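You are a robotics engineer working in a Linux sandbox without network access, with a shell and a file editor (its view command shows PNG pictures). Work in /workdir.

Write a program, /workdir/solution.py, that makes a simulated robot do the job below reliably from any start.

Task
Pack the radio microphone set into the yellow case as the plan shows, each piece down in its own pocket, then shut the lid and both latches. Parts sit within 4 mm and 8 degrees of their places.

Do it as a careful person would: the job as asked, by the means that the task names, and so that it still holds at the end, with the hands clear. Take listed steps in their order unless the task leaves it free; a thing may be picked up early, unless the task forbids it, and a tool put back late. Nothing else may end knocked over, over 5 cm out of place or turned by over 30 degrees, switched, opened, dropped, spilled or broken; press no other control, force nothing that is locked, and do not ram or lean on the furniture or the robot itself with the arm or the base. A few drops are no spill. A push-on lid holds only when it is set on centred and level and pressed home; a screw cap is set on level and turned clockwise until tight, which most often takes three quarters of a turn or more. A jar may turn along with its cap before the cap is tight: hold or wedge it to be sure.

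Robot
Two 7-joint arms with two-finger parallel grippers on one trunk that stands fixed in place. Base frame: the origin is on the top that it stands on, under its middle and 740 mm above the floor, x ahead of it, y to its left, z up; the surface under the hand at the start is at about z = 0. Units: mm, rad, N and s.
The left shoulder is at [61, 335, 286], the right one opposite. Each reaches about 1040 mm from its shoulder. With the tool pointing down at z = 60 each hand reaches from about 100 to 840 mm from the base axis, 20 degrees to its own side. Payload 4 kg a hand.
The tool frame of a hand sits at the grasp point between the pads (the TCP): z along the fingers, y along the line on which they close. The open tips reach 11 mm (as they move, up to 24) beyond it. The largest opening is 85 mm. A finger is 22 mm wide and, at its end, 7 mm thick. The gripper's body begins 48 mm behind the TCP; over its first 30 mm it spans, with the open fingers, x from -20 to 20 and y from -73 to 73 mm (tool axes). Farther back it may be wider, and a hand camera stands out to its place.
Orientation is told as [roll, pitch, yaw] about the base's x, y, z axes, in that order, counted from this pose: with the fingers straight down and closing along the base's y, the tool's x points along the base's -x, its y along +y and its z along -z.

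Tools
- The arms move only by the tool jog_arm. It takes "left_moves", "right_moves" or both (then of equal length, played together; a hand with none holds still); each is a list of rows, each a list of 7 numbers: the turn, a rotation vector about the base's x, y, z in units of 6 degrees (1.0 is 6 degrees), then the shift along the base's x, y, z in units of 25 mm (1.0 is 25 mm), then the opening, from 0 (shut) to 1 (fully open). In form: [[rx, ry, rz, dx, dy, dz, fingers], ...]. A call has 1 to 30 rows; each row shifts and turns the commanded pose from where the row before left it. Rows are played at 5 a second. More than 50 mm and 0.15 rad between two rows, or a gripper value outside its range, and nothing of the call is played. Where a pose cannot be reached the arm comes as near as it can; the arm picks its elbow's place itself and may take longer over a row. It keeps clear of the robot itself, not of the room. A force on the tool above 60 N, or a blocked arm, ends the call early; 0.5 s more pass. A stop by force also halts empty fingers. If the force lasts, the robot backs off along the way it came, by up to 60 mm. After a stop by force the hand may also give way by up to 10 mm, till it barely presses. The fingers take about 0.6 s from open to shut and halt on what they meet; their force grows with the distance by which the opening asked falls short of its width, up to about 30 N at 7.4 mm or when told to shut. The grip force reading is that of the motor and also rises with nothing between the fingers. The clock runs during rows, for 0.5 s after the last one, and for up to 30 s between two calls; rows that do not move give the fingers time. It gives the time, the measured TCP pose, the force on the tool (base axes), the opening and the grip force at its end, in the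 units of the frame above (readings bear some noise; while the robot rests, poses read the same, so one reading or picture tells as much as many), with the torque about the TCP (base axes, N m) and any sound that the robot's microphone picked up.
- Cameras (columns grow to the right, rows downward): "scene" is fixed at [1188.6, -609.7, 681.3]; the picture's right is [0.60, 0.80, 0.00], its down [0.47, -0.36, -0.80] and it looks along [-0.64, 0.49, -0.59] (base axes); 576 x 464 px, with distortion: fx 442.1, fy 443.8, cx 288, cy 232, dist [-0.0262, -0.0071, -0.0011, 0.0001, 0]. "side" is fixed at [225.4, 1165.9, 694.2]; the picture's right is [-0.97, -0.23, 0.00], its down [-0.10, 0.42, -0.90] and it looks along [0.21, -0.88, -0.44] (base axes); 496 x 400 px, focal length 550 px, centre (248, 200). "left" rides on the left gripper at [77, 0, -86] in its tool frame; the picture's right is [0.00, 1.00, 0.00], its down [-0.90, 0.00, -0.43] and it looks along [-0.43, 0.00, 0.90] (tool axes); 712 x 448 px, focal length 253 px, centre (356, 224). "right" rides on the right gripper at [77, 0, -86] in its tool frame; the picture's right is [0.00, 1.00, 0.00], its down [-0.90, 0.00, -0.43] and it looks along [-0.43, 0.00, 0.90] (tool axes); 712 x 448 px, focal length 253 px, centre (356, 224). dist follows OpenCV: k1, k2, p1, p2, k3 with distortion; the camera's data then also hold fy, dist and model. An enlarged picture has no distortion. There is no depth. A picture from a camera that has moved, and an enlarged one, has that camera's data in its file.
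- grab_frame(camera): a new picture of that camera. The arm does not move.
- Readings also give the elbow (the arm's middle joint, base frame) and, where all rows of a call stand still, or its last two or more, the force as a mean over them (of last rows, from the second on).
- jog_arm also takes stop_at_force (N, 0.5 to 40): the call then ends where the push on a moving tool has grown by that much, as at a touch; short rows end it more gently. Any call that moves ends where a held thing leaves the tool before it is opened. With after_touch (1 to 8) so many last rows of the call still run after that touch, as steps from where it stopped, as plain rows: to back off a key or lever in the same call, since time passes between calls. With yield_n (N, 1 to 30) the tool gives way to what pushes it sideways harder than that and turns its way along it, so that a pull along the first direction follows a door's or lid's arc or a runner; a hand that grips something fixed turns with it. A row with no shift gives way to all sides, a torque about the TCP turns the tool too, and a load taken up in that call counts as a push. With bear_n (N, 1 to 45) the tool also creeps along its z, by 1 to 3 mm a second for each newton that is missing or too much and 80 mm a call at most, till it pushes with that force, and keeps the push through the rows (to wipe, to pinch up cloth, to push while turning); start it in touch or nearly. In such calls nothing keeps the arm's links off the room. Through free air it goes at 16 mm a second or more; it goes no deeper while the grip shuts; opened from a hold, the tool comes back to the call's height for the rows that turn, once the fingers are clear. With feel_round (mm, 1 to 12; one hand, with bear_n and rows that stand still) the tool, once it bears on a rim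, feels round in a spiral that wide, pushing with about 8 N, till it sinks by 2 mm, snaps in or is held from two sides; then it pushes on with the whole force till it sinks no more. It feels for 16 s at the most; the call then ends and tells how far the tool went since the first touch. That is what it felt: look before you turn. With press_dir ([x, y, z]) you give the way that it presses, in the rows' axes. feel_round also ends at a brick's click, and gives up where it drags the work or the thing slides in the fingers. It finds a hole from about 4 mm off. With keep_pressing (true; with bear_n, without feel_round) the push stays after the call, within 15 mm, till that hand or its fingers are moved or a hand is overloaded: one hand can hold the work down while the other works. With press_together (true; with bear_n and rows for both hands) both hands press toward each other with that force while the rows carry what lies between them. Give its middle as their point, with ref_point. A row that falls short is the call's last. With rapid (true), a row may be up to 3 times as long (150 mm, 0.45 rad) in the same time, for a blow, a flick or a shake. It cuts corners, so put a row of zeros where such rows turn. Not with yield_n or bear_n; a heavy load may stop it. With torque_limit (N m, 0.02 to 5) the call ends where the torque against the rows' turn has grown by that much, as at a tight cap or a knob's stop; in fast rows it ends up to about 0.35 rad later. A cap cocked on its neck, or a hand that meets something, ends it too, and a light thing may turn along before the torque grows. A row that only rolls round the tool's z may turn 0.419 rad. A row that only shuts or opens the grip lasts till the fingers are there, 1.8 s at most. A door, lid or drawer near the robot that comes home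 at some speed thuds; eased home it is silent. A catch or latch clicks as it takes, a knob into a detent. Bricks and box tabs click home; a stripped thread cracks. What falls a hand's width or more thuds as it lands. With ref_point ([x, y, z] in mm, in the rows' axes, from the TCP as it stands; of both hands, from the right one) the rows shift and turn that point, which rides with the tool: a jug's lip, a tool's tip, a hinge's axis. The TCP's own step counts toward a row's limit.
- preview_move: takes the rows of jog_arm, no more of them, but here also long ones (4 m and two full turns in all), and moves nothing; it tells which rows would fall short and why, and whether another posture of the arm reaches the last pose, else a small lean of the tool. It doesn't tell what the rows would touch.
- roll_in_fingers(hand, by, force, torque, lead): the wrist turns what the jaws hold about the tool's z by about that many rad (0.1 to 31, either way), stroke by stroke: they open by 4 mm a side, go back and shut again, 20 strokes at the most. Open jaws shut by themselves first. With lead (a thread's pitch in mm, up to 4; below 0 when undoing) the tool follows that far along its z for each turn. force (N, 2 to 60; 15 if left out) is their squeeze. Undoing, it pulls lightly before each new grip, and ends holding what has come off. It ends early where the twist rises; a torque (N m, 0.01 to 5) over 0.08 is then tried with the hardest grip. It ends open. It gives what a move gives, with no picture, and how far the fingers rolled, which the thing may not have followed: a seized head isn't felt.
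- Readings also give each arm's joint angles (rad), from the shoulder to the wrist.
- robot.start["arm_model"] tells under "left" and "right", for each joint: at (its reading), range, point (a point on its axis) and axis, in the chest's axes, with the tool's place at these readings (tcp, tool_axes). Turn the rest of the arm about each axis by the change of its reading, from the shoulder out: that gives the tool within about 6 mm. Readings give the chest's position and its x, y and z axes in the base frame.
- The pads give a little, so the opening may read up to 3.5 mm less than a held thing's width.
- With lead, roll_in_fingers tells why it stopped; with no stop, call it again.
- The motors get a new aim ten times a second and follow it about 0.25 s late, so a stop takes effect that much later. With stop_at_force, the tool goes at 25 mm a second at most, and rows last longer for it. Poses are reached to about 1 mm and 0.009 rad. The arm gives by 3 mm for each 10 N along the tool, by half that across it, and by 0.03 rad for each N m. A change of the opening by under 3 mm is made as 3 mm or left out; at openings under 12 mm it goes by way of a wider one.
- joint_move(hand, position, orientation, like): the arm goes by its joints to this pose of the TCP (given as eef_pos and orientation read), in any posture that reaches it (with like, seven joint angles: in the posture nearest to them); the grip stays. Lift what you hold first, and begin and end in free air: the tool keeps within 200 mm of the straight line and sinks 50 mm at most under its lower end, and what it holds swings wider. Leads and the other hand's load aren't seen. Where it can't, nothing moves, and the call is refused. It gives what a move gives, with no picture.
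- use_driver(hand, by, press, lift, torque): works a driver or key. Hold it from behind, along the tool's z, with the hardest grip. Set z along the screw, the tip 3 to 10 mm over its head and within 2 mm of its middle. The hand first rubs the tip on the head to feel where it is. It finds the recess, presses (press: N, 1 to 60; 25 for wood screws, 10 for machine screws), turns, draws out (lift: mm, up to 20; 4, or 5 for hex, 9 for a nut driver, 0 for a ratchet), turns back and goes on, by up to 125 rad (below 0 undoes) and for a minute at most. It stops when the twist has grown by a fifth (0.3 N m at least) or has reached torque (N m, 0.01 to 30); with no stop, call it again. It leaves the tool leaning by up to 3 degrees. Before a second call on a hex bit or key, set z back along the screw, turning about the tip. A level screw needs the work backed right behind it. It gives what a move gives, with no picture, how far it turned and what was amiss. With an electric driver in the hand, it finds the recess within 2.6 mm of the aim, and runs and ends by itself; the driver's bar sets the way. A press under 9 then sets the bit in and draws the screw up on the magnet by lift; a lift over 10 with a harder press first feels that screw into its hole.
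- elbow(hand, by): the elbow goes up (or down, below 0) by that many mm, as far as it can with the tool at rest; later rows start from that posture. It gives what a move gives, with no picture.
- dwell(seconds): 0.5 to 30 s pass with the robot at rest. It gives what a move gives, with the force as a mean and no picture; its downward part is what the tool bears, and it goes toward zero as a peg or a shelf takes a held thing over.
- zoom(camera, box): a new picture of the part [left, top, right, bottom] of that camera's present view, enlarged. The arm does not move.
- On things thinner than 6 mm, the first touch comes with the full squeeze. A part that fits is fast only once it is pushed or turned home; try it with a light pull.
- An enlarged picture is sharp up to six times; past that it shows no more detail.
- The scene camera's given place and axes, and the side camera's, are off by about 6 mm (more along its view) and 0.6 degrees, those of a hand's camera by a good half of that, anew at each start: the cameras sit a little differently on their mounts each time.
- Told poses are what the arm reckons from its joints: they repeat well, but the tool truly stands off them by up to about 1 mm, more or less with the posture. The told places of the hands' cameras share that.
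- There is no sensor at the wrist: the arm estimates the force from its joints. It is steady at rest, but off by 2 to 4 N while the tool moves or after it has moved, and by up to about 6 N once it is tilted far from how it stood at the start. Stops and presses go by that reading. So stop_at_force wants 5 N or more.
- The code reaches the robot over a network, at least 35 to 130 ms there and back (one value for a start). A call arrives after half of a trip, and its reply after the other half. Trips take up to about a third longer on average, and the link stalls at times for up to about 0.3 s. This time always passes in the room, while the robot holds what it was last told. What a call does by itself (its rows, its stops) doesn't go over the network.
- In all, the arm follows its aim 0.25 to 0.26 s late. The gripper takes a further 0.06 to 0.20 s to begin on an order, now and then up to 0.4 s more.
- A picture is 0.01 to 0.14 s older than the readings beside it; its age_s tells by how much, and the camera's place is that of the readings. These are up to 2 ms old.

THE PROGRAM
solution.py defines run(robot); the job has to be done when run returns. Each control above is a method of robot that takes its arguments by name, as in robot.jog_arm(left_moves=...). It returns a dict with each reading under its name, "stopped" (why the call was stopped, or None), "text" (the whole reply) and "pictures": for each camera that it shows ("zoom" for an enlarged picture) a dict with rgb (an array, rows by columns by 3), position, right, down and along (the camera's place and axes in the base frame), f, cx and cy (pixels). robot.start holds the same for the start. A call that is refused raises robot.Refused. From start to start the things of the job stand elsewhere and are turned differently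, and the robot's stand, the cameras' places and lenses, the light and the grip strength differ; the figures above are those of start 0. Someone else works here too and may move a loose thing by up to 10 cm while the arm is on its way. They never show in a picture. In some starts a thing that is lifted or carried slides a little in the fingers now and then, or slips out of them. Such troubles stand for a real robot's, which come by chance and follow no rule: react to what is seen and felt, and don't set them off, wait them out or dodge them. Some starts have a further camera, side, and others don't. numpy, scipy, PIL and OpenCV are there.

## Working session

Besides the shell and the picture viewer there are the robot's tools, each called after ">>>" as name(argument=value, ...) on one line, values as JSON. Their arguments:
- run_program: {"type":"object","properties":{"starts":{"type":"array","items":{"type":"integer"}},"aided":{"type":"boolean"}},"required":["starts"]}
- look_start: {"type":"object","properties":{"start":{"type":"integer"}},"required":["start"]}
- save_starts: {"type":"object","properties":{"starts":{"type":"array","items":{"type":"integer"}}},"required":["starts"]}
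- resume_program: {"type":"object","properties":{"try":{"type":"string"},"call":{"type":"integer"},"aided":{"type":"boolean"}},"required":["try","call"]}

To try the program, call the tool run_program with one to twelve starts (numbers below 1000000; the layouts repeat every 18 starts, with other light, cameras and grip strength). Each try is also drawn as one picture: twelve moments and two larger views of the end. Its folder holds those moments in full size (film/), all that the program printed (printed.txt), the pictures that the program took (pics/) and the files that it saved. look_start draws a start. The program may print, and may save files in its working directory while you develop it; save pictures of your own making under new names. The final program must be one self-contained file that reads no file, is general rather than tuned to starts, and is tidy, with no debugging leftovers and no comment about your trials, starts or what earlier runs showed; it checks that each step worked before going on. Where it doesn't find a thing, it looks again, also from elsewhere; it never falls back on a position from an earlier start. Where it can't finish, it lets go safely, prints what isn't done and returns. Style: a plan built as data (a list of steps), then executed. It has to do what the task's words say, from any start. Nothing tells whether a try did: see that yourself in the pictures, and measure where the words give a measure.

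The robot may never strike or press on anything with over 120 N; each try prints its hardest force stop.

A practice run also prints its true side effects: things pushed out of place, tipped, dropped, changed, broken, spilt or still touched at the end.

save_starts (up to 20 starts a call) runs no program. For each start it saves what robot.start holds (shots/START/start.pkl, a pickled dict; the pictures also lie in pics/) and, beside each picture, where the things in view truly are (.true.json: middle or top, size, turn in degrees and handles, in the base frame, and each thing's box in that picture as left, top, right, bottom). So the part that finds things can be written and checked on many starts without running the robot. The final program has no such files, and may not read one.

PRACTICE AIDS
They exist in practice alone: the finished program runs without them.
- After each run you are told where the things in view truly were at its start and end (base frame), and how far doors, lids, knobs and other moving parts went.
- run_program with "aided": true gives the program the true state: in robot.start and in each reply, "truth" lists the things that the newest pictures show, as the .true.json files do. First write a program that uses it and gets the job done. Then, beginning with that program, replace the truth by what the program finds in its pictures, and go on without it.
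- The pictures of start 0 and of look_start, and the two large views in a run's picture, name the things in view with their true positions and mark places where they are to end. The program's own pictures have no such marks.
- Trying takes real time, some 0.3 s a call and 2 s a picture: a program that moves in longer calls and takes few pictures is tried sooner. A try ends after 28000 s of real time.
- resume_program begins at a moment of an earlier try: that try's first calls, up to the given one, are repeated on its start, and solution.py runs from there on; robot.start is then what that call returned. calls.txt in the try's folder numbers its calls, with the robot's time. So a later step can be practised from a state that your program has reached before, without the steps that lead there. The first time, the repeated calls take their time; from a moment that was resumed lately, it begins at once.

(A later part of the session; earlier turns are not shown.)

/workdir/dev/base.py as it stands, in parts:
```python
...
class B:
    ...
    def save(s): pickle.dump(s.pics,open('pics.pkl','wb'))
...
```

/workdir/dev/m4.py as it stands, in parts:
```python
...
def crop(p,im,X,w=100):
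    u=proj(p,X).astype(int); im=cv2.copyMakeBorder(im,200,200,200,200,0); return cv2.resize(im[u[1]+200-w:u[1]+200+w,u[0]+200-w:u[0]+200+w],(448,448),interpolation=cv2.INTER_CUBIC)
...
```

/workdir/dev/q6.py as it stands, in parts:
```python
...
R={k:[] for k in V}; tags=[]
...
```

>>> run_program(starts=[132,133,134,135,136,137,138,139,140,141,142,143], aided=false)

```text
start 132: the program ran to its end; ended at 1259 s after 775 calls; force stops 0; side effects: none; picture: runs/032_start132/film.png
truly, at the start (base frame, mm): yellow case middle [403.0, -83.0, 31.0], turned 134.0 degrees; radio receiver middle [543.0, -378.0, 32.0], turned -63.0 degrees; mains adapter middle [161.0, 3.0, 28.0], turned 37.0 degrees; lapel tin middle [169.0, 146.0, 26.0], turned -73.0 degrees; red belt pack middle [97.0, -38.0, 33.0], turned 120.0 degrees; blue belt pack middle [656.0, -349.0, 33.0], turned -147.0 degrees; spare cell middle [719.0, -383.0, 29.0], turned -169.0 degrees; spare cell middle [256.0, 186.0, 29.0], turned -60.0 degrees; windshield middle [679.0, -438.0, 30.0], turned -70.0 degrees; windshield middle [267.0, 84.0, 30.0], turned 32.0 degrees; red vocal microphone middle [713.0, -180.0, 19.0], turned -60.0 degrees; blue vocal microphone middle [291.0, 249.0, 19.0], turned 139.0 degrees; packing plan middle [492.0, -564.0, 133.0], turned 132.0 degrees; yellow case right latch middle [456.0, 107.0, 23.0], turned to 70.0 degrees (shut 0.0, open 70.0); yellow case left latch middle [594.0, -38.0, 23.0], turned to 70.0 degrees (shut 0.0, open 70.0); yellow case lid middle [271.0, -209.0, 183.0], turned to 100.0 degrees (shut 0.0, open 100.0)
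truly, at the end (base frame, mm): yellow case middle [403.0, -83.0, 31.0], turned 134.0 degrees; radio receiver middle [401.0, -189.0, 58.0], turned 134.0 degrees; mains adapter middle [317.0, -103.0, 54.0], turned 134.0 degrees; lapel tin middle [265.0, -48.0, 52.0], turned 133.0 degrees; red belt pack middle [465.0, -179.0, 59.0], turned 134.0 degrees; blue belt pack middle [411.0, -123.0, 59.0], turned 134.0 degrees; spare cell middle [359.0, -67.0, 55.0], turned 134.0 degrees; spare cell middle [312.0, -20.0, 55.0], turned 134.0 degrees; windshield middle [343.0, 24.0, 56.0], turned -103.0 degrees; red vocal microphone middle [453.0, -91.0, 54.0], turned -46.0 degrees; blue vocal microphone middle [435.0, 5.0, 54.0], turned 134.0 degrees; packing plan middle [492.0, -564.0, 133.0], turned 132.0 degrees
truly, parts that move: yellow case right latch turns from 0 (shut) to 70 (open) degrees: 70 at the start, 0 to 70 on the way, 0 at the end; yellow case left latch turns from 0 (shut) to 70 (open) degrees: 70 at the start, 0 to 70 on the way, 0 at the end; yellow case lid turns from 0 (shut) to 100 (open) degrees: 100 at the start, -0 to 100 on the way, -0 at the end
shut the right latch: the fingers missed the latch
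The set is packed, and the lid and both latches are shut.

start 133: the program ran to its end; ended at 1666 s after 998 calls; force stops 0; side effects: none; picture: runs/032_start133/film.png
truly, at the start (base frame, mm): yellow case middle [408.0, -121.0, 31.0], turned 131.0 degrees; radio receiver middle [801.0, -468.0, 32.0], turned 146.0 degrees; mains adapter middle [132.0, 10.0, 28.0], turned -120.0 degrees; lapel tin middle [250.0, 53.0, 26.0], turned -118.0 degrees; blue belt pack middle [542.0, -372.0, 33.0], turned -168.0 degrees; spare cell middle [598.0, -403.0, 29.0], turned -139.0 degrees; windshield middle [613.0, -292.0, 30.0], turned -114.0 degrees; windshield middle [177.0, 128.0, 30.0], turned -109.0 degrees; red vocal microphone middle [726.0, -231.0, 19.0], turned -42.0 degrees; blue vocal microphone middle [262.0, 175.0, 19.0], turned 136.0 degrees; yellow case lid middle [271.0, -241.0, 183.0], turned to 100.0 degrees (shut 0.0, open 100.0); yellow case right latch middle [470.0, 66.0, 23.0], turned to 70.0 degrees (shut 0.0, open 70.0); packing plan middle [418.0, -570.0, 133.0], turned 132.0 degrees; yellow case left latch middle [601.0, -85.0, 23.0], turned to 70.0 degrees (shut 0.0, open 70.0)
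truly, at the end (base frame, mm): yellow case middle [408.0, -121.0, 31.0], turned 131.0 degrees; radio receiver middle [401.0, -227.0, 58.0], turned 131.0 degrees; mains adapter middle [321.0, -136.0, 54.0], turned 131.0 degrees; lapel tin middle [272.0, -80.0, 52.0], turned 132.0 degrees; blue belt pack middle [414.0, -161.0, 59.0], turned 131.0 degrees; spare cell middle [321.0, -54.0, 55.0], turned 130.0 degrees; windshield middle [550.0, -154.0, 56.0], turned 16.0 degrees; windshield middle [353.0, -12.0, 56.0], turned 27.0 degrees; red vocal microphone middle [458.0, -132.0, 54.0], turned -49.0 degrees; blue vocal microphone middle [445.0, -35.0, 54.0], turned 131.0 degrees; packing plan middle [418.0, -570.0, 133.0], turned 132.0 degrees
truly, parts that move: yellow case lid turns from 0 (shut) to 100 (open) degrees: 100 at the start, -0 to 100 on the way, -0 at the end; yellow case right latch turns from 0 (shut) to 70 (open) degrees: 70 at the start, 0 to 70 on the way, 0 at the end; yellow case left latch turns from 0 (shut) to 70 (open) degrees: 70 at the start, -0 to 70 on the way, 0 at the end
fill the tin pocket if that is easy: the fingers missed the lapel tin
fill the receiver pocket if that is easy: the right hand was stopped (stopped in row 6 (right hand): the held thing left the tool; the commanded pose is now the measured one)
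free the right hand: the receiver has slipped out of the fingers
fill the inner cell pocket: the fingers touched something at the spare cell
fill the inner cell pocket: the fingers touched something at the spare cell
The set is packed, and the lid and both latches are shut.

start 134: the program ran to its end; ended at 1420 s after 882 calls; force stops 0; side effects: none; picture: runs/032_start134/film.png
truly, at the start (base frame, mm): yellow case middle [388.0, -81.0, 31.0], turned 140.0 degrees; radio receiver middle [543.0, -430.0, 32.0], turned -69.0 degrees; mains adapter middle [140.0, 116.0, 28.0], turned -152.0 degrees; lapel tin middle [300.0, 141.0, 26.0], turned 131.0 degrees; red belt pack middle [148.0, 239.0, 33.0], turned -149.0 degrees; blue belt pack middle [320.0, -365.0, 33.0], turned 60.0 degrees; spare cell middle [722.0, -265.0, 29.0], turned 35.0 degrees; spare cell middle [165.0, 9.0, 29.0], turned -114.0 degrees; windshield middle [636.0, -364.0, 30.0], turned -48.0 degrees; windshield middle [8.0, 192.0, 30.0], turned 158.0 degrees; red vocal microphone middle [748.0, -182.0, 19.0], turned -40.0 degrees; blue vocal microphone middle [279.0, 271.0, 19.0], turned 127.0 degrees; yellow case lid middle [271.0, -221.0, 183.0], turned to 100.0 degrees (shut 0.0, open 100.0); yellow case right latch middle [420.0, 113.0, 23.0], turned to 70.0 degrees (shut 0.0, open 70.0); yellow case left latch middle [574.0, -16.0, 23.0], turned to 70.0 degrees (shut 0.0, open 70.0)
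truly, at the end (base frame, mm): yellow case middle [388.0, -81.0, 31.0], turned 140.0 degrees; radio receiver middle [398.0, -188.0, 58.0], turned 140.0 degrees; mains adapter middle [304.0, -110.0, 54.0], turned 140.0 degrees; lapel tin middle [246.0, -63.0, 52.0], turned 140.0 degrees; red belt pack middle [460.0, -169.0, 59.0], turned 140.0 degrees; blue belt pack middle [401.0, -119.0, 59.0], turned 140.0 degrees; spare cell middle [342.0, -71.0, 55.0], turned 140.0 degrees; spare cell middle [291.0, -28.0, 55.0], turned 140.0 degrees; windshield middle [534.0, -93.0, 56.0], turned -179.0 degrees; windshield middle [318.0, 18.0, 56.0], turned -64.0 degrees; red vocal microphone middle [439.0, -84.0, 54.0], turned -40.0 degrees; blue vocal microphone middle [411.0, 9.0, 54.0], turned 140.0 degrees; packing plan middle [449.0, -604.0, 133.0], turned 131.0 degrees
truly, parts that move: yellow case lid turns from 0 (shut) to 100 (open) degrees: 100 at the start, -0 to 100 on the way, -0 at the end; yellow case right latch turns from 0 (shut) to 70 (open) degrees: 70 at the start, 0 to 70 on the way, 0 at the end; yellow case left latch turns from 0 (shut) to 70 (open) degrees: 70 at the start, -0 to 70 on the way, 0 at the end
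fill the receiver pocket if that is easy: the fingers touched something at the receiver
fill the outer belt pack pocket if that is easy: the right hand was stopped (stopped in row 7 (right hand): the held thing left the tool; the commanded pose is now the measured one)
free the right hand: the red belt pack has slipped out of the fingers
fill the inner belt pack pocket: the right hand was stopped (stopped in row 11 (right hand): the held thing left the tool; the commanded pose is now the measured one)
free the right hand: the blue belt pack has slipped out of the fingers
fill the inner belt pack pocket: the blue belt pack has slid too far in the fingers
free the left hand: the blue belt pack has slid too far in the fingers
free the left hand: the left hand was stopped (stopped in row 6 (left hand): the held thing left the tool; the commanded pose is now the measured one)
free the left hand: the blue belt pack has slipped out of the fingers
The set is packed, and the lid and both latches are shut.

start 135: the program ran to its end; ended at 1000 s after 665 calls; force stops 0; side effects: none; picture: runs/032_start135/film.png
truly, at the start (base frame, mm): yellow case middle [425.0, -91.0, 31.0], turned 138.0 degrees; radio receiver middle [472.0, -393.0, 32.0], turned 136.0 degrees; mains adapter middle [152.0, -43.0, 28.0], turned 53.0 degrees; lapel tin middle [241.0, 160.0, 26.0], turned -44.0 degrees; red belt pack middle [179.0, 299.0, 33.0], turned -177.0 degrees; blue belt pack middle [583.0, -382.0, 33.0], turned -74.0 degrees; spare cell middle [665.0, -320.0, 29.0], turned 59.0 degrees; spare cell middle [147.0, 58.0, 29.0], turned -55.0 degrees; windshield middle [647.0, -251.0, 30.0], turned 45.0 degrees; windshield middle [248.0, 37.0, 30.0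], turned 79.0 degrees; red vocal microphone middle [784.0, -235.0, 19.0], turned -46.0 degrees; blue vocal microphone middle [317.0, 229.0, 19.0], turned 139.0 degrees; yellow case lid middle [302.0, -226.0, 183.0], turned to 100.0 degrees (shut 0.0, open 100.0); yellow case right latch middle [465.0, 101.0, 23.0], turned to 70.0 degrees (shut 0.0, open 70.0); yellow case left latch middle [613.0, -33.0, 23.0], turned to 70.0 degrees (shut 0.0, open 70.0); packing plan middle [430.0, -621.0, 133.0], turned 135.0 degrees
truly, at the end (base frame, mm): yellow case middle [425.0, -91.0, 31.0], turned 138.0 degrees; radio receiver middle [429.0, -198.0, 58.0], turned 138.0 degrees; mains adapter middle [340.0, -117.0, 54.0], turned 138.0 degrees; lapel tin middle [284.0, -67.0, 52.0], turned 137.0 degrees; red belt pack middle [493.0, -183.0, 59.0], turned 138.0 degrees; blue belt pack middle [434.0, -130.0, 59.0], turned 138.0 degrees; spare cell middle [379.0, -79.0, 55.0], turned 138.0 degrees; spare cell middle [331.0, -35.0, 55.0], turned 138.0 degrees; windshield middle [569.0, -108.0, 56.0], turned 177.0 degrees; windshield middle [356.0, 11.0, 56.0], turned -56.0 degrees; red vocal microphone middle [476.0, -96.0, 54.0], turned -42.0 degrees; blue vocal microphone middle [452.0, -2.0, 54.0], turned 138.0 degrees; packing plan middle [430.0, -621.0, 133.0], turned 135.0 degrees
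truly, parts that move: yellow case lid turns from 0 (shut) to 100 (open) degrees: 100 at the start, -0 to 100 on the way, -0 at the end; yellow case right latch turns from 0 (shut) to 70 (open) degrees: 70 at the start, 0 to 70 on the way, 0 at the end; yellow case left latch turns from 0 (shut) to 70 (open) degrees: 70 at the start, 0 to 70 on the way, 0 at the end
The set is packed, and the lid and both latches are shut.

start 136: the program ran to its end; ended at 1025 s after 651 calls; force stops 0; side effects: none; picture: runs/032_start136/film.png
truly, at the start (base frame, mm): yellow case middle [396.0, -99.0, 31.0], turned 135.0 degrees; radio receiver middle [511.0, -391.0, 32.0], turned -48.0 degrees; mains adapter middle [180.0, 186.0, 28.0], turned -45.0 degrees; lapel tin middle [81.0, -73.0, 26.0], turned 100.0 degrees; red belt pack middle [130.0, 128.0, 33.0], turned 109.0 degrees; blue belt pack middle [570.0, -19.0, 33.0], turned 30.0 degrees; spare cell middle [600.0, -186.0, 29.0], turned 110.0 degrees; spare cell middle [402.0, 129.0, 29.0], turned 53.0 degrees; windshield middle [674.0, -284.0, 30.0], turned -21.0 degrees; windshield middle [194.0, 39.0, 30.0], turned -100.0 degrees; red vocal microphone middle [736.0, -189.0, 19.0], turned -35.0 degrees; blue vocal microphone middle [293.0, 218.0, 19.0], turned 141.0 degrees; yellow case lid middle [267.0, -228.0, 183.0], turned to 100.0 degrees (shut 0.0, open 100.0); yellow case right latch middle [445.0, 91.0, 23.0], turned to 70.0 degrees (shut 0.0, open 70.0); packing plan middle [436.0, -549.0, 133.0], turned 133.0 degrees; yellow case left latch middle [586.0, -50.0, 23.0], turned to 70.0 degrees (shut 0.0, open 70.0)
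truly, at the end (base frame, mm): yellow case middle [396.0, -99.0, 31.0], turned 135.0 degrees; radio receiver middle [396.0, -206.0, 58.0], turned 135.0 degrees; mains adapter middle [309.0, -119.0, 54.0], turned 135.0 degrees; lapel tin middle [257.0, -68.0, 52.0], turned 135.0 degrees; red belt pack middle [459.0, -193.0, 59.0], turned 135.0 degrees; blue belt pack middle [403.0, -139.0, 59.0], turned 135.0 degrees; spare cell middle [351.0, -85.0, 55.0], turned 136.0 degrees; spare cell middle [303.0, -38.0, 55.0], turned 135.0 degrees; windshield middle [538.0, -122.0, 56.0], turned -154.0 degrees; windshield middle [333.0, 6.0, 56.0], turned 124.0 degrees; red vocal microphone middle [446.0, -107.0, 54.0], turned -45.0 degrees; blue vocal microphone middle [426.0, -11.0, 54.0], turned 135.0 degrees; packing plan middle [436.0, -549.0, 133.0], turned 133.0 degrees
truly, parts that move: yellow case lid turns from 0 (shut) to 100 (open) degrees: 100 at the start, -0 to 100 on the way, -0 at the end; yellow case right latch turns from 0 (shut) to 70 (open) degrees: 70 at the start, -0 to 70 on the way, 0 at the end; yellow case left latch turns from 0 (shut) to 70 (open) degrees: 70 at the start, -0 to 70 on the way, 0 at the end
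The set is packed, and the lid and both latches are shut.

start 137: the program ran to its end; ended at 937 s after 631 calls; force stops 0; side effects: none; picture: runs/032_start137/film.png
truly, at the start (base frame, mm): yellow case middle [431.0, -134.0, 31.0], turned 135.0 degrees; radio receiver middle [599.0, -331.0, 32.0], turned -99.0 degrees; mains adapter middle [168.0, 62.0, 28.0], turned 127.0 degrees; lapel tin middle [125.0, 151.0, 26.0], turned -115.0 degrees; red belt pack middle [109.0, -187.0, 33.0], turned 122.0 degrees; blue belt pack middle [618.0, -483.0, 33.0], turned 70.0 degrees; spare cell middle [679.0, -436.0, 29.0], turned 34.0 degrees; spare cell middle [207.0, 287.0, 29.0], turned 147.0 degrees; windshield middle [775.0, -424.0, 30.0], turned -27.0 degrees; windshield middle [520.0, 15.0, 30.0], turned 119.0 degrees; red vocal microphone middle [783.0, -233.0, 19.0], turned -47.0 degrees; blue vocal microphone middle [296.0, 173.0, 19.0], turned 140.0 degrees; yellow case lid middle [302.0, -263.0, 183.0], turned to 100.0 degrees (shut 0.0, open 100.0); packing plan middle [445.0, -575.0, 133.0], turned 137.0 degrees; yellow case right latch middle [480.0, 56.0, 23.0], turned to 70.0 degrees (shut 0.0, open 70.0); yellow case left latch middle [622.0, -85.0, 23.0], turned to 70.0 degrees (shut 0.0, open 70.0)
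truly, at the end (base frame, mm): yellow case middle [431.0, -134.0, 31.0], turned 135.0 degrees; radio receiver middle [431.0, -240.0, 58.0], turned 135.0 degrees; mains adapter middle [345.0, -155.0, 54.0], turned 135.0 degrees; lapel tin middle [292.0, -102.0, 52.0], turned 135.0 degrees; red belt pack middle [496.0, -229.0, 59.0], turned 135.0 degrees; blue belt pack middle [441.0, -174.0, 59.0], turned 135.0 degrees; spare cell middle [386.0, -120.0, 55.0], turned 135.0 degrees; spare cell middle [339.0, -73.0, 55.0], turned 135.0 degrees; windshield middle [575.0, -159.0, 56.0], turned -157.0 degrees; windshield middle [368.0, -29.0, 56.0], turned -12.0 degrees; red vocal microphone middle [481.0, -141.0, 54.0], turned -45.0 degrees; blue vocal microphone middle [462.0, -46.0, 54.0], turned 135.0 degrees; packing plan middle [445.0, -575.0, 133.0], turned 137.0 degrees
truly, parts that move: yellow case lid turns from 0 (shut) to 100 (open) degrees: 100 at the start, -0 to 100 on the way, -0 at the end; yellow case right latch turns from 0 (shut) to 70 (open) degrees: 70 at the start, -0 to 70 on the way, 0 at the end; yellow case left latch turns from 0 (shut) to 70 (open) degrees: 70 at the start, 0 to 70 on the way, 0 at the end
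The set is packed, and the lid and both latches are shut.

start 138: the program ran to its end; ended at 990 s after 647 calls; force stops 0; side effects: none; picture: runs/032_start138/film.png
truly, at the start (base frame, mm): yellow case middle [444.0, -121.0, 31.0], turned 134.0 degrees; radio receiver middle [582.0, -346.0, 32.0], turned 36.0 degrees; mains adapter middle [159.0, -90.0, 28.0], turned 75.0 degrees; lapel tin middle [209.0, 186.0, 26.0], turned 121.0 degrees; red belt pack middle [200.0, 10.0, 33.0], turned -88.0 degrees; blue belt pack middle [661.0, -402.0, 33.0], turned -59.0 degrees; spare cell middle [779.0, -394.0, 29.0], turned -69.0 degrees; spare cell middle [448.0, 118.0, 29.0], turned 107.0 degrees; windshield middle [642.0, -217.0, 30.0], turned 26.0 degrees; windshield middle [246.0, 77.0, 30.0], turned 12.0 degrees; red vocal microphone middle [794.0, -238.0, 19.0], turned -52.0 degrees; blue vocal microphone middle [324.0, 232.0, 19.0], turned 129.0 degrees; yellow case lid middle [313.0, -248.0, 183.0], turned to 100.0 degrees (shut 0.0, open 100.0); packing plan middle [513.0, -610.0, 133.0], turned 125.0 degrees; yellow case right latch middle [495.0, 69.0, 23.0], turned to 70.0 degrees (shut 0.0, open 70.0); yellow case left latch middle [634.0, -74.0, 23.0], turned to 70.0 degrees (shut 0.0, open 70.0)
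truly, at the end (base frame, mm): yellow case middle [444.0, -121.0, 31.0], turned 134.0 degrees; radio receiver middle [442.0, -226.0, 58.0], turned 134.0 degrees; mains adapter middle [357.0, -140.0, 54.0], turned 134.0 degrees; lapel tin middle [305.0, -87.0, 52.0], turned 134.0 degrees; red belt pack middle [505.0, -215.0, 59.0], turned 134.0 degrees; blue belt pack middle [452.0, -161.0, 59.0], turned 134.0 degrees; spare cell middle [398.0, -108.0, 55.0], turned 135.0 degrees; spare cell middle [352.0, -58.0, 55.0], turned 134.0 degrees; windshield middle [585.0, -147.0, 56.0], turned -113.0 degrees; windshield middle [383.0, -16.0, 56.0], turned 145.0 degrees; red vocal microphone middle [493.0, -129.0, 54.0], turned -45.0 degrees; blue vocal microphone middle [476.0, -33.0, 54.0], turned 135.0 degrees; packing plan middle [513.0, -610.0, 133.0], turned 125.0 degrees
truly, parts that move: yellow case lid turns from 0 (shut) to 100 (open) degrees: 100 at the start, -0 to 100 on the way, -0 at the end; yellow case right latch turns from 0 (shut) to 70 (open) degrees: 70 at the start, 0 to 70 on the way, 0 at the end; yellow case left latch turns from 0 (shut) to 70 (open) degrees: 70 at the start, -0 to 70 on the way, 0 at the end
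The set is packed, and the lid and both latches are shut.

start 139: the program ran to its end; ended at 2637 s after 1396 calls; force stops 0; side effects: none; picture: runs/032_start139/film.png
truly, at the start (base frame, mm): yellow case middle [415.0, -100.0, 31.0], turned 135.0 degrees; radio receiver middle [637.0, -330.0, 32.0], turned -131.0 degrees; mains adapter middle [143.0, 279.0, 28.0], turned -116.0 degrees; lapel tin middle [141.0, 48.0, 26.0], turned -72.0 degrees; red belt pack middle [233.0, 50.0, 33.0], turned -44.0 degrees; blue belt pack middle [753.0, -410.0, 33.0], turned -170.0 degrees; spare cell middle [496.0, -314.0, 29.0], turned 161.0 degrees; spare cell middle [189.0, -41.0, 29.0], turned -131.0 degrees; windshield middle [559.0, 3.0, 30.0], turned -12.0 degrees; windshield middle [82.0, 129.0, 30.0], turned -133.0 degrees; red vocal microphone middle [741.0, -209.0, 19.0], turned -61.0 degrees; blue vocal microphone middle [281.0, 182.0, 19.0], turned 124.0 degrees; packing plan middle [418.0, -498.0, 133.0], turned 127.0 degrees; yellow case right latch middle [465.0, 90.0, 23.0], turned to 70.0 degrees (shut 0.0, open 70.0); yellow case lid middle [285.0, -228.0, 183.0], turned to 100.0 degrees (shut 0.0, open 100.0); yellow case left latch middle [606.0, -52.0, 23.0], turned to 70.0 degrees (shut 0.0, open 70.0)
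truly, at the end (base frame, mm): yellow case middle [415.0, -100.0, 31.0], turned 135.0 degrees; radio receiver middle [413.0, -206.0, 58.0], turned 135.0 degrees; mains adapter middle [328.0, -120.0, 54.0], turned 135.0 degrees; lapel tin middle [278.0, -68.0, 52.0], turned 129.0 degrees; red belt pack middle [477.0, -194.0, 59.0], turned 134.0 degrees; blue belt pack middle [424.0, -139.0, 59.0], turned 135.0 degrees; spare cell middle [323.0, -38.0, 55.0], turned 135.0 degrees; spare cell middle [370.0, -85.0, 55.0], turned 135.0 degrees; windshield middle [354.0, 6.0, 56.0], turned 127.0 degrees; windshield middle [557.0, -124.0, 56.0], turned -3.0 degrees; red vocal microphone middle [465.0, -108.0, 54.0], turned -46.0 degrees; blue vocal microphone middle [447.0, -12.0, 54.0], turned 135.0 degrees; packing plan middle [418.0, -498.0, 133.0], turned 127.0 degrees
truly, parts that move: yellow case right latch turns from 0 (shut) to 70 (open) degrees: 70 at the start, 0 to 70 on the way, 0 at the end; yellow case lid turns from 0 (shut) to 100 (open) degrees: 100 at the start, -0 to 100 on the way, -0 at the end; yellow case left latch turns from 0 (shut) to 70 (open) degrees: 70 at the start, 0 to 70 on the way, 0 at the end
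fill the outer cell pocket if that is easy: the right hand fell short
free the right hand: something is in the way of the spare cell
free the right hand: something is in the way of the spare cell
fill the outer cell pocket if that is easy: no hand has room to move the spare cell
fill the outer cell pocket if that is easy: the left hand was stopped (stopped in row 6 (left hand): the held thing left the tool; the commanded pose is now the measured one)
free the left hand: the spare cell has slipped out of the fingers
The set is packed, and the lid and both latches are shut.

start 140: the program ran to its end; ended at 1107 s after 683 calls; force stops 0; side effects: none; picture: runs/032_start140/film.png
truly, at the start (base frame, mm): yellow case middle [444.0, -124.0, 31.0], turned 139.0 degrees; radio receiver middle [830.0, -438.0, 32.0], turned 60.0 degrees; mains adapter middle [221.0, 27.0, 28.0], turned 20.0 degrees; lapel tin middle [113.0, 93.0, 26.0], turned 152.0 degrees; red belt pack middle [319.0, 94.0, 33.0], turned -100.0 degrees; blue belt pack middle [613.0, -306.0, 33.0], turned 37.0 degrees; spare cell middle [555.0, -453.0, 29.0], turned 74.0 degrees; windshield middle [785.0, -367.0, 30.0], turned 106.0 degrees; windshield middle [211.0, 133.0, 30.0], turned 179.0 degrees; red vocal microphone middle [785.0, -241.0, 19.0], turned -46.0 degrees; blue vocal microphone middle [340.0, 225.0, 19.0], turned 132.0 degrees; yellow case lid middle [326.0, -263.0, 183.0], turned to 100.0 degrees (shut 0.0, open 100.0); yellow case right latch middle [478.0, 70.0, 23.0], turned to 70.0 degrees (shut 0.0, open 70.0); packing plan middle [458.0, -648.0, 133.0], turned 134.0 degrees; yellow case left latch middle [630.0, -60.0, 23.0], turned to 70.0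 degrees (shut 0.0, open 70.0)
truly, at the end (base frame, mm): yellow case middle [444.0, -124.0, 31.0], turned 140.0 degrees; radio receiver middle [452.0, -230.0, 58.0], turned 140.0 degrees; mains adapter middle [361.0, -152.0, 54.0], turned 140.0 degrees; lapel tin middle [303.0, -104.0, 52.0], turned 139.0 degrees; red belt pack middle [516.0, -213.0, 59.0], turned 139.0 degrees; blue belt pack middle [456.0, -163.0, 59.0], turned 139.0 degrees; spare cell middle [348.0, -71.0, 55.0], turned 139.0 degrees; spare cell middle [399.0, -114.0, 55.0], turned 140.0 degrees; windshield middle [588.0, -135.0, 56.0], turned -30.0 degrees; windshield middle [374.0, -26.0, 56.0], turned 54.0 degrees; red vocal microphone middle [496.0, -128.0, 54.0], turned -41.0 degrees; blue vocal microphone middle [468.0, -34.0, 54.0], turned 139.0 degrees; packing plan middle [443.0, -653.0, 133.0], turned 140.0 degrees
truly, parts that move: yellow case lid turns from 0 (shut) to 100 (open) degrees: 100 at the start, -0 to 100 on the way, -0 at the end; yellow case right latch turns from 0 (shut) to 70 (open) degrees: 70 at the start, -0 to 70 on the way, 0 at the end; yellow case left latch turns from 0 (shut) to 70 (open) degrees: 70 at the start, 0 to 70 on the way, 0 at the end
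fill the receiver pocket if that is easy: the fingers touched something at the receiver
raise a hand: the right hand has no clear way
The set is packed, and the lid and both latches are shut.

start 141: the program ran to its end; ended at 985 s after 637 calls; force stops 0; side effects: none; picture: runs/032_start141/film.png
truly, at the start (base frame, mm): yellow case middle [400.0, -98.0, 31.0], turned 135.0 degrees; radio receiver middle [506.0, -346.0, 32.0], turned -81.0 degrees; mains adapter middle [176.0, 40.0, 28.0], turned -4.0 degrees; lapel tin middle [41.0, 195.0, 26.0], turned -4.0 degrees; red belt pack middle [250.0, 80.0, 33.0], turned -177.0 degrees; blue belt pack middle [616.0, -468.0, 33.0], turned -61.0 degrees; spare cell middle [720.0, -172.0, 29.0], turned -130.0 degrees; spare cell middle [111.0, 89.0, 29.0], turned 3.0 degrees; windshield middle [632.0, -93.0, 30.0], turned 63.0 degrees; windshield middle [419.0, 145.0, 30.0], turned -55.0 degrees; red vocal microphone middle [669.0, -318.0, 19.0], turned -45.0 degrees; blue vocal microphone middle [248.0, 215.0, 19.0], turned 138.0 degrees; yellow case lid middle [271.0, -226.0, 183.0], turned to 100.0 degrees (shut 0.0, open 100.0); yellow case right latch middle [450.0, 92.0, 23.0], turned to 70.0 degrees (shut 0.0, open 70.0); yellow case left latch middle [591.0, -49.0, 23.0], turned to 70.0 degrees (shut 0.0, open 70.0)
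truly, at the end (base frame, mm): yellow case middle [400.0, -98.0, 31.0], turned 135.0 degrees; radio receiver middle [401.0, -205.0, 58.0], turned 135.0 degrees; mains adapter middle [315.0, -119.0, 54.0], turned 135.0 degrees; lapel tin middle [262.0, -67.0, 52.0], turned 136.0 degrees; red belt pack middle [464.0, -193.0, 59.0], turned 135.0 degrees; blue belt pack middle [409.0, -137.0, 59.0], turned 135.0 degrees; spare cell middle [355.0, -83.0, 55.0], turned 135.0 degrees; spare cell middle [308.0, -37.0, 55.0], turned 135.0 degrees; windshield middle [544.0, -122.0, 56.0], turned -77.0 degrees; windshield middle [338.0, 8.0, 56.0], turned 79.0 degrees; red vocal microphone middle [450.0, -106.0, 54.0], turned -45.0 degrees; blue vocal microphone middle [431.0, -10.0, 54.0], turned 135.0 degrees; packing plan middle [438.0, -599.0, 133.0], turned 138.0 degrees
truly, parts that move: yellow case lid turns from 0 (shut) to 100 (open) degrees: 100 at the start, -0 to 100 on the way, -0 at the end; yellow case right latch turns from 0 (shut) to 70 (open) degrees: 70 at the start, -0 to 70 on the way, 0 at the end; yellow case left latch turns from 0 (shut) to 70 (open) degrees: 70 at the start, -0 to 70 on the way, 0 at the end
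The set is packed, and the lid and both latches are shut.

start 142: the program ran to its end; ended at 976 s after 633 calls; force stops 0; side effects: none; picture: runs/032_start142/film.png
truly, at the start (base frame, mm): yellow case middle [427.0, -138.0, 31.0], turned 137.0 degrees; radio receiver middle [565.0, -380.0, 32.0], turned 156.0 degrees; mains adapter middle [143.0, 74.0, 28.0], turned -126.0 degrees; lapel tin middle [55.0, 217.0, 26.0], turned -110.0 degrees; red belt pack middle [215.0, 168.0, 33.0], turned 72.0 degrees; blue belt pack middle [684.0, -520.0, 33.0], turned -104.0 degrees; spare cell middle [698.0, -359.0, 29.0], turned -156.0 degrees; spare cell middle [428.0, 159.0, 29.0], turned 36.0 degrees; windshield middle [551.0, 20.0, 30.0], turned 148.0 degrees; windshield middle [147.0, -112.0, 30.0], turned -106.0 degrees; red vocal microphone middle [791.0, -272.0, 19.0], turned -42.0 degrees; blue vocal microphone middle [297.0, 249.0, 19.0], turned 140.0 degrees; packing plan middle [424.0, -553.0, 133.0], turned 124.0 degrees; yellow case lid middle [302.0, -271.0, 183.0], turned to 100.0 degrees (shut 0.0, open 100.0); yellow case right latch middle [470.0, 54.0, 23.0], turned to 70.0 degrees (shut 0.0, open 70.0); yellow case left latch middle [616.0, -83.0, 23.0], turned to 70.0 degrees (shut 0.0, open 70.0)
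truly, at the end (base frame, mm): yellow case middle [427.0, -138.0, 31.0], turned 137.0 degrees; radio receiver middle [430.0, -245.0, 58.0], turned 137.0 degrees; mains adapter middle [341.0, -161.0, 54.0], turned 137.0 degrees; lapel tin middle [287.0, -112.0, 52.0], turned 138.0 degrees; red belt pack middle [492.0, -231.0, 59.0], turned 137.0 degrees; blue belt pack middle [436.0, -176.0, 59.0], turned 137.0 degrees; spare cell middle [381.0, -125.0, 55.0], turned 137.0 degrees; spare cell middle [333.0, -81.0, 55.0], turned 137.0 degrees; windshield middle [363.0, -35.0, 56.0], turned 16.0 degrees; windshield middle [570.0, -158.0, 56.0], turned -52.0 degrees; red vocal microphone middle [478.0, -144.0, 54.0], turned -43.0 degrees; blue vocal microphone middle [455.0, -49.0, 54.0], turned 137.0 degrees; packing plan middle [424.0, -553.0, 133.0], turned 124.0 degrees
truly, parts that move: yellow case lid turns from 0 (shut) to 100 (open) degrees: 100 at the start, -0 to 100 on the way, -0 at the end; yellow case right latch turns from 0 (shut) to 70 (open) degrees: 70 at the start, 0 to 70 on the way, 0 at the end; yellow case left latch turns from 0 (shut) to 70 (open) degrees: 70 at the start, 0 to 70 on the way, 0 at the end
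The set is packed, and the lid and both latches are shut.

start 143: the program ran to its end; ended at 1048 s after 662 calls; force stops 0; side effects: none; picture: runs/032_start143/film.png
truly, at the start (base frame, mm): yellow case middle [431.0, -134.0, 31.0], turned 135.0 degrees; radio receiver middle [694.0, -344.0, 32.0], turned -115.0 degrees; mains adapter middle [273.0, 103.0, 28.0], turned 76.0 degrees; lapel tin middle [148.0, 156.0, 26.0], turned -30.0 degrees; red belt pack middle [431.0, 120.0, 33.0], turned 29.0 degrees; blue belt pack middle [725.0, -500.0, 33.0], turned -23.0 degrees; spare cell middle [619.0, -497.0, 29.0], turned -1.0 degrees; spare cell middle [211.0, 301.0, 29.0], turned -23.0 degrees; windshield middle [444.0, -395.0, 30.0], turned -19.0 degrees; windshield middle [189.0, 51.0, 30.0], turned 10.0 degrees; red vocal microphone middle [780.0, -223.0, 19.0], turned -41.0 degrees; blue vocal microphone middle [323.0, 211.0, 19.0], turned 135.0 degrees; packing plan middle [493.0, -661.0, 133.0], turned 135.0 degrees; yellow case right latch middle [480.0, 56.0, 23.0], turned to 70.0 degrees (shut 0.0, open 70.0); yellow case lid middle [302.0, -263.0, 183.0], turned to 100.0 degrees (shut 0.0, open 100.0); yellow case left latch middle [622.0, -85.0, 23.0], turned to 70.0 degrees (shut 0.0, open 70.0)
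truly, at the end (base frame, mm): yellow case middle [431.0, -134.0, 31.0], turned 135.0 degrees; radio receiver middle [430.0, -241.0, 58.0], turned 135.0 degrees; mains adapter middle [345.0, -155.0, 54.0], turned 135.0 degrees; lapel tin middle [293.0, -103.0, 52.0], turned 133.0 degrees; red belt pack middle [495.0, -228.0, 59.0], turned 135.0 degrees; blue belt pack middle [440.0, -173.0, 59.0], turned 135.0 degrees; spare cell middle [387.0, -120.0, 55.0], turned 135.0 degrees; spare cell middle [340.0, -74.0, 55.0], turned 136.0 degrees; windshield middle [572.0, -159.0, 56.0], turned -64.0 degrees; windshield middle [369.0, -30.0, 56.0], turned -125.0 degrees; red vocal microphone middle [481.0, -143.0, 54.0], turned -45.0 degrees; blue vocal microphone middle [461.0, -46.0, 54.0], turned 135.0 degrees; packing plan middle [493.0, -661.0, 133.0], turned 135.0 degrees
truly, parts that move: yellow case right latch turns from 0 (shut) to 70 (open) degrees: 70 at the start, -0 to 70 on the way, 0 at the end; yellow case lid turns from 0 (shut) to 100 (open) degrees: 100 at the start, -0 to 100 on the way, -0 at the end; yellow case left latch turns from 0 (shut) to 70 (open) degrees: 70 at the start, -0 to 70 on the way, 0 at the end
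fill the inner cell pocket if that is easy: the right hand was stopped (stopped in row 16 (right hand): the held thing left the tool; the commanded pose is now the measured one)
free the right hand: the spare cell has slipped out of the fingers
The set is packed, and the lid and both latches are shut.
```

```bash
cd /workdir; cmp solution.py out/solution_v3.py && echo same; ls runs/032_start132 runs/032_start132/film; python - <<'E'
import numpy as np
P={'rec':[(-75.2,76,58,0)],'ada':[(46.1,76,54,0)],'tin':[(120.3,76,52,0)],'rp':[(-112.2,22,59,0)],'bp':[(-34.1,22,59,0)],'cell':[(108.3,22,55,0),(42.1,22,55,0)],'wind':[(118.2,-30.2,56,None),(-118.2,-84.2,56,None)],'rm':[(-41.1,-30.2,54,180)],'bm':[(41.1,-84.2,54,0)]}
K=['rec','ada','tin','rp','bp','cell','cell','wind','wind','rm','bm']
T='''132|403 -83 31 134|401 -189 58 134|317 -103 54 134|265 -48 52 133|465 -179 59 134|411 -123 59 134|359 -67 55 134|312 -20 55 134|343 24 56 0||453 -91 54 -46|435 5 54 134
133|408 -121 31 131|401 -227 58 131|321 -136 54 131|272 -80 52 132||414 -161 59 131|321 -54 55 130||550 -154 56 0|353 -12 56 0|458 -132 54 -49|445 -35 54 131
134|388 -81 31 140|398 -188 58 140|304 -110 54 140|246 -63 52 140|460 -169 59 140|401 -119 59 140|342 -71 55 140|291 -28 55 140|534 -93 56 0|318 18 56 0|439 -84 54 -40|411 9 54 140
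135|425 -91 31 138|429 -198 58 138|340 -117 54 138|284 -67 52 137|493 -183 59 138|434 -130 59 138|379 -79 55 138|331 -35 55 138|569 -108 56 0|356 11 56 0|476 -96 54 -42|452 -2 54 138
136|396 -99 31 135|396 -206 58 135|309 -119 54 135|257 -68 52 135|459 -193 59 135|403 -139 59 135|351 -85 55 136|303 -38 55 135|538 -122 56 0|333 6 56 0|446 -107 54 -45|426 -11 54 135
137|431 -134 31 135|431 -240 58 135|345 -155 54 135|292 -102 52 135|496 -229 59 135|441 -174 59 135|386 -120 55 135|339 -73 55 135|575 -159 56 0|368 -29 56 0|481 -141 54 -45|462 -46 54 135
138|444 -121 31 134|442 -226 58 134|357 -140 54 134|305 -87 52 134|505 -215 59 134|452 -161 59 134|398 -108 55 135|352 -58 55 134|585 -147 56 0|383 -16 56 0|493 -129 54 -45|476 -33 54 135
139|415 -100 31 135|413 -206 58 135|328 -120 54 135|278 -68 52 129|477 -194 59 134|424 -139 59 135|323 -38 55 135|370 -85 55 135|354 6 56 0|557 -124 56 0|465 -108 54 -46|447 -12 54 135
140|444 -124 31 140|452 -230 58 140|361 -152 54 140|303 -104 52 139|516 -213 59 139|456 -163 59 139|348 -71 55 139|399 -114 55 140|588 -135 56 0|374 -26 56 0|496 -128 54 -41|468 -34 54 139
141|400 -98 31 135|401 -205 58 135|315 -119 54 135|262 -67 52 136|464 -193 59 135|409 -137 59 135|355 -83 55 135|308 -37 55 135|544 -122 56 0|338 8 56 0|450 -106 54 -45|431 -10 54 135
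142|427 -138 31 137|430 -245 58 137|341 -161 54 137|287 -112 52 138|492 -231 59 137|436 -176 59 137|381 -125 55 137|333 -81 55 137|363 -35 56 0|570 -158 56 0|478 -144 54 -43|455 -49 54 137
143|431 -134 31 135|430 -241 58 135|345 -155 54 135|293 -103 52 133|495 -228 59 135|440 -173 59 135|387 -120 55 135|340 -74 55 136|572 -159 56 0|369 -30 56 0|481 -143 54 -45|461 -46 54 135'''
for line in T.split('\n'):
    n,c,*r=line.split('|'); c=np.array(c.split(),float); a=np.radians(c[3]); R=np.array([[np.cos(a),np.sin(a)],[-np.sin(a),np.cos(a)]]); d=[];y=[];gone=[]
    for k,v in zip(K,r):
        if not v: gone.append(k); continue
        v=np.array(v.split(),float); q=np.r_[R@(v[:2]-c[:2]),v[2]]; p=min(P[k],key=lambda p:np.linalg.norm(q-p[:3])); d.append((round(np.linalg.norm(q-p[:3]),1),k)); y.append((0 if p[3] is None else abs((v[3]-c[3]-p[3]+180)%360-180),k))
    print(n,max(d),max(y),gone)
E
```

```text
same
runs/032_start132:
calls.txt
film
film.png
pics
printed.txt
solution.py

runs/032_start132/film:
00_0s.png
01_41s.png
02_87s.png
03_144s.png
04_216s.png
05_304s.png
06_420s.png
07_580s.png
08_797s.png
09_932s.png
10_1092s.png
11_1259s.png
132 (np.float64(1.5), 'cell') (np.float64(1.0), 'tin') ['wind']
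133 (np.float64(1.3), 'wind') (np.float64(1.0), 'tin') ['rp', 'cell']
134 (np.float64(1.5), 'tin') (0, 'wind') []
135 (np.float64(1.6), 'bp') (np.float64(1.0), 'tin') []
136 (np.float64(1.6), 'bp') (np.float64(1.0), 'cell') []
137 (np.float64(1.5), 'bp') (0, 'wind') []
138 (np.float64(2.3), 'rp') (np.float64(1.0), 'rm') []
139 (np.float64(2.0), 'rp') (np.float64(6.0), 'tin') []
140 (np.float64(1.6), 'wind') (np.float64(1.0), 'tin') []
141 (np.float64(1.6), 'rec') (np.float64(1.0), 'tin') []
142 (np.float64(2.1), 'rp') (np.float64(1.0), 'tin') []
143 (np.float64(2.3), 'wind') (np.float64(2.0), 'tin') []
```

View /workdir/runs/032_start140/film.png

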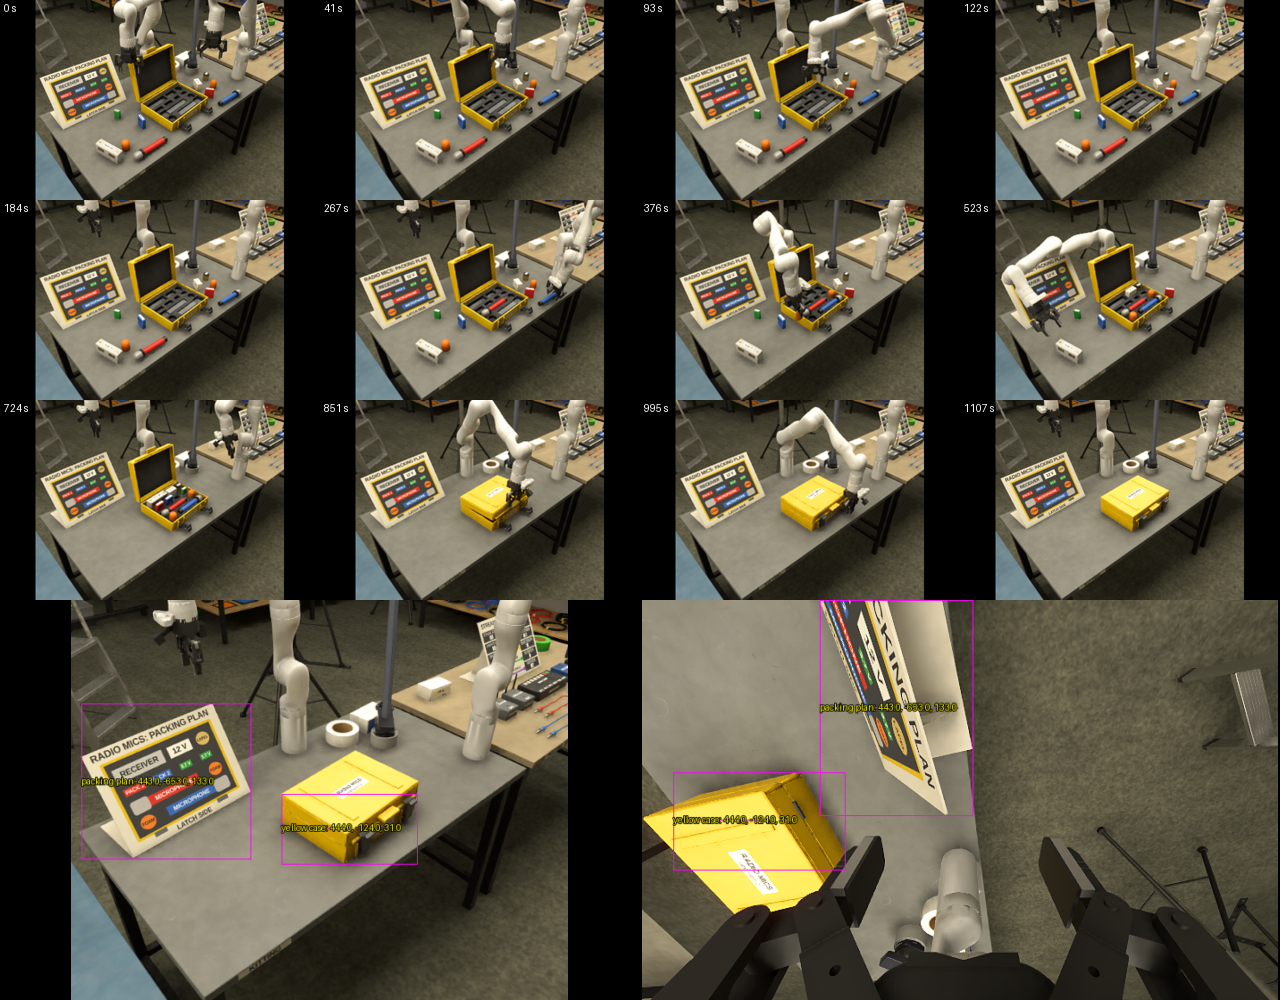

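```bash
cd /workdir/runs/032_start140; ls film; ls pics | wc -l; ls pics | head -20; head -5 calls.txt | cut -c1-300; grep -n -i "stop\|touch" calls.txt | cut -c1-220 | head -40; cat ../../dev/mont.py
```

```text
00_0s.png
01_41s.png
02_93s.png
03_122s.png
04_184s.png
05_267s.png
06_376s.png
07_523s.png
08_724s.png
09_851s.png
10_995s.png
11_1107s.png
194
000_left.json
000_left.png
000_right.json
000_right.png
000_scene.json
000_scene.png
000_side.json
000_side.png
013_scene.json
013_scene.png
014_side.json
014_side.png
019_right.json
019_right.png
020_scene.json
020_scene.png
021_side.json
021_side.png
027_right.json
027_right.png
1 0.9 s jog_arm
2 2.1 s jog_arm
3 10.2 s joint_move
4 11.2 s jog_arm
5 12.4 s dwell
import sys,pickle,cv2,numpy as np
def mont(ims,out,cols=2,scale=1.,labels=None):
    h=max(i.shape[0] for i in ims); w=max(i.shape[1] for i in ims)
    rows=-(-len(ims)//cols); M=np.zeros((rows*h,cols*w,3),np.uint8)
    for k,i in enumerate(ims):
        i=np.ascontiguousarray(i).copy()
        if i.ndim==2: i=np.dstack([i]*3)
        if labels: cv2.putText(i,str(labels[k]),(5,18),0,0.6,(255,255,0),2)
        M[k//cols*h:k//cols*h+i.shape[0],k%cols*w:k%cols*w+i.shape[1]]=i
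    if scale!=1: M=cv2.resize(M,None,fx=scale,fy=scale,interpolation=cv2.INTER_AREA)
    cv2.imwrite(out,M[:,:,::-1])
if __name__=='__main__':
    P=pickle.load(open(sys.argv[1]+'/pics.pkl','rb')); idx=eval(sys.argv[2])
    mont([P[i]['rgb'] for i in idx],'out/m.png',int(sys.argv[3]) if len(sys.argv)>3 else 2,float(sys.argv[4]) if len(sys.argv)>4 else 1,[f"{i} {P[i].get('tag')}" for i in idx])
```

```bash
cd /workdir/runs/032_start140; python - <<'E'
from PIL import Image
import glob
fs=sorted(glob.glob('film/*'))[6:9]
ims=[Image.open(f).convert('RGB') for f in fs]
print([i.size for i in ims])
w,h=ims[0].size
c=[i.crop((0,int(h*0.05),int(w*0.6),int(h*0.9))).resize((int(w*0.6*1.5),int(h*0.85*1.5)),Image.LANCZOS) for i in ims]
m=Image.new('RGB',(sum(i.width for i in c),c[0].height))
for k,i in enumerate(c): m.paste(i,(k*i.width,0))
m.save('/workdir/out/k140.png')
E
```

```text
[(640, 400), (640, 400), (640, 400)]
```

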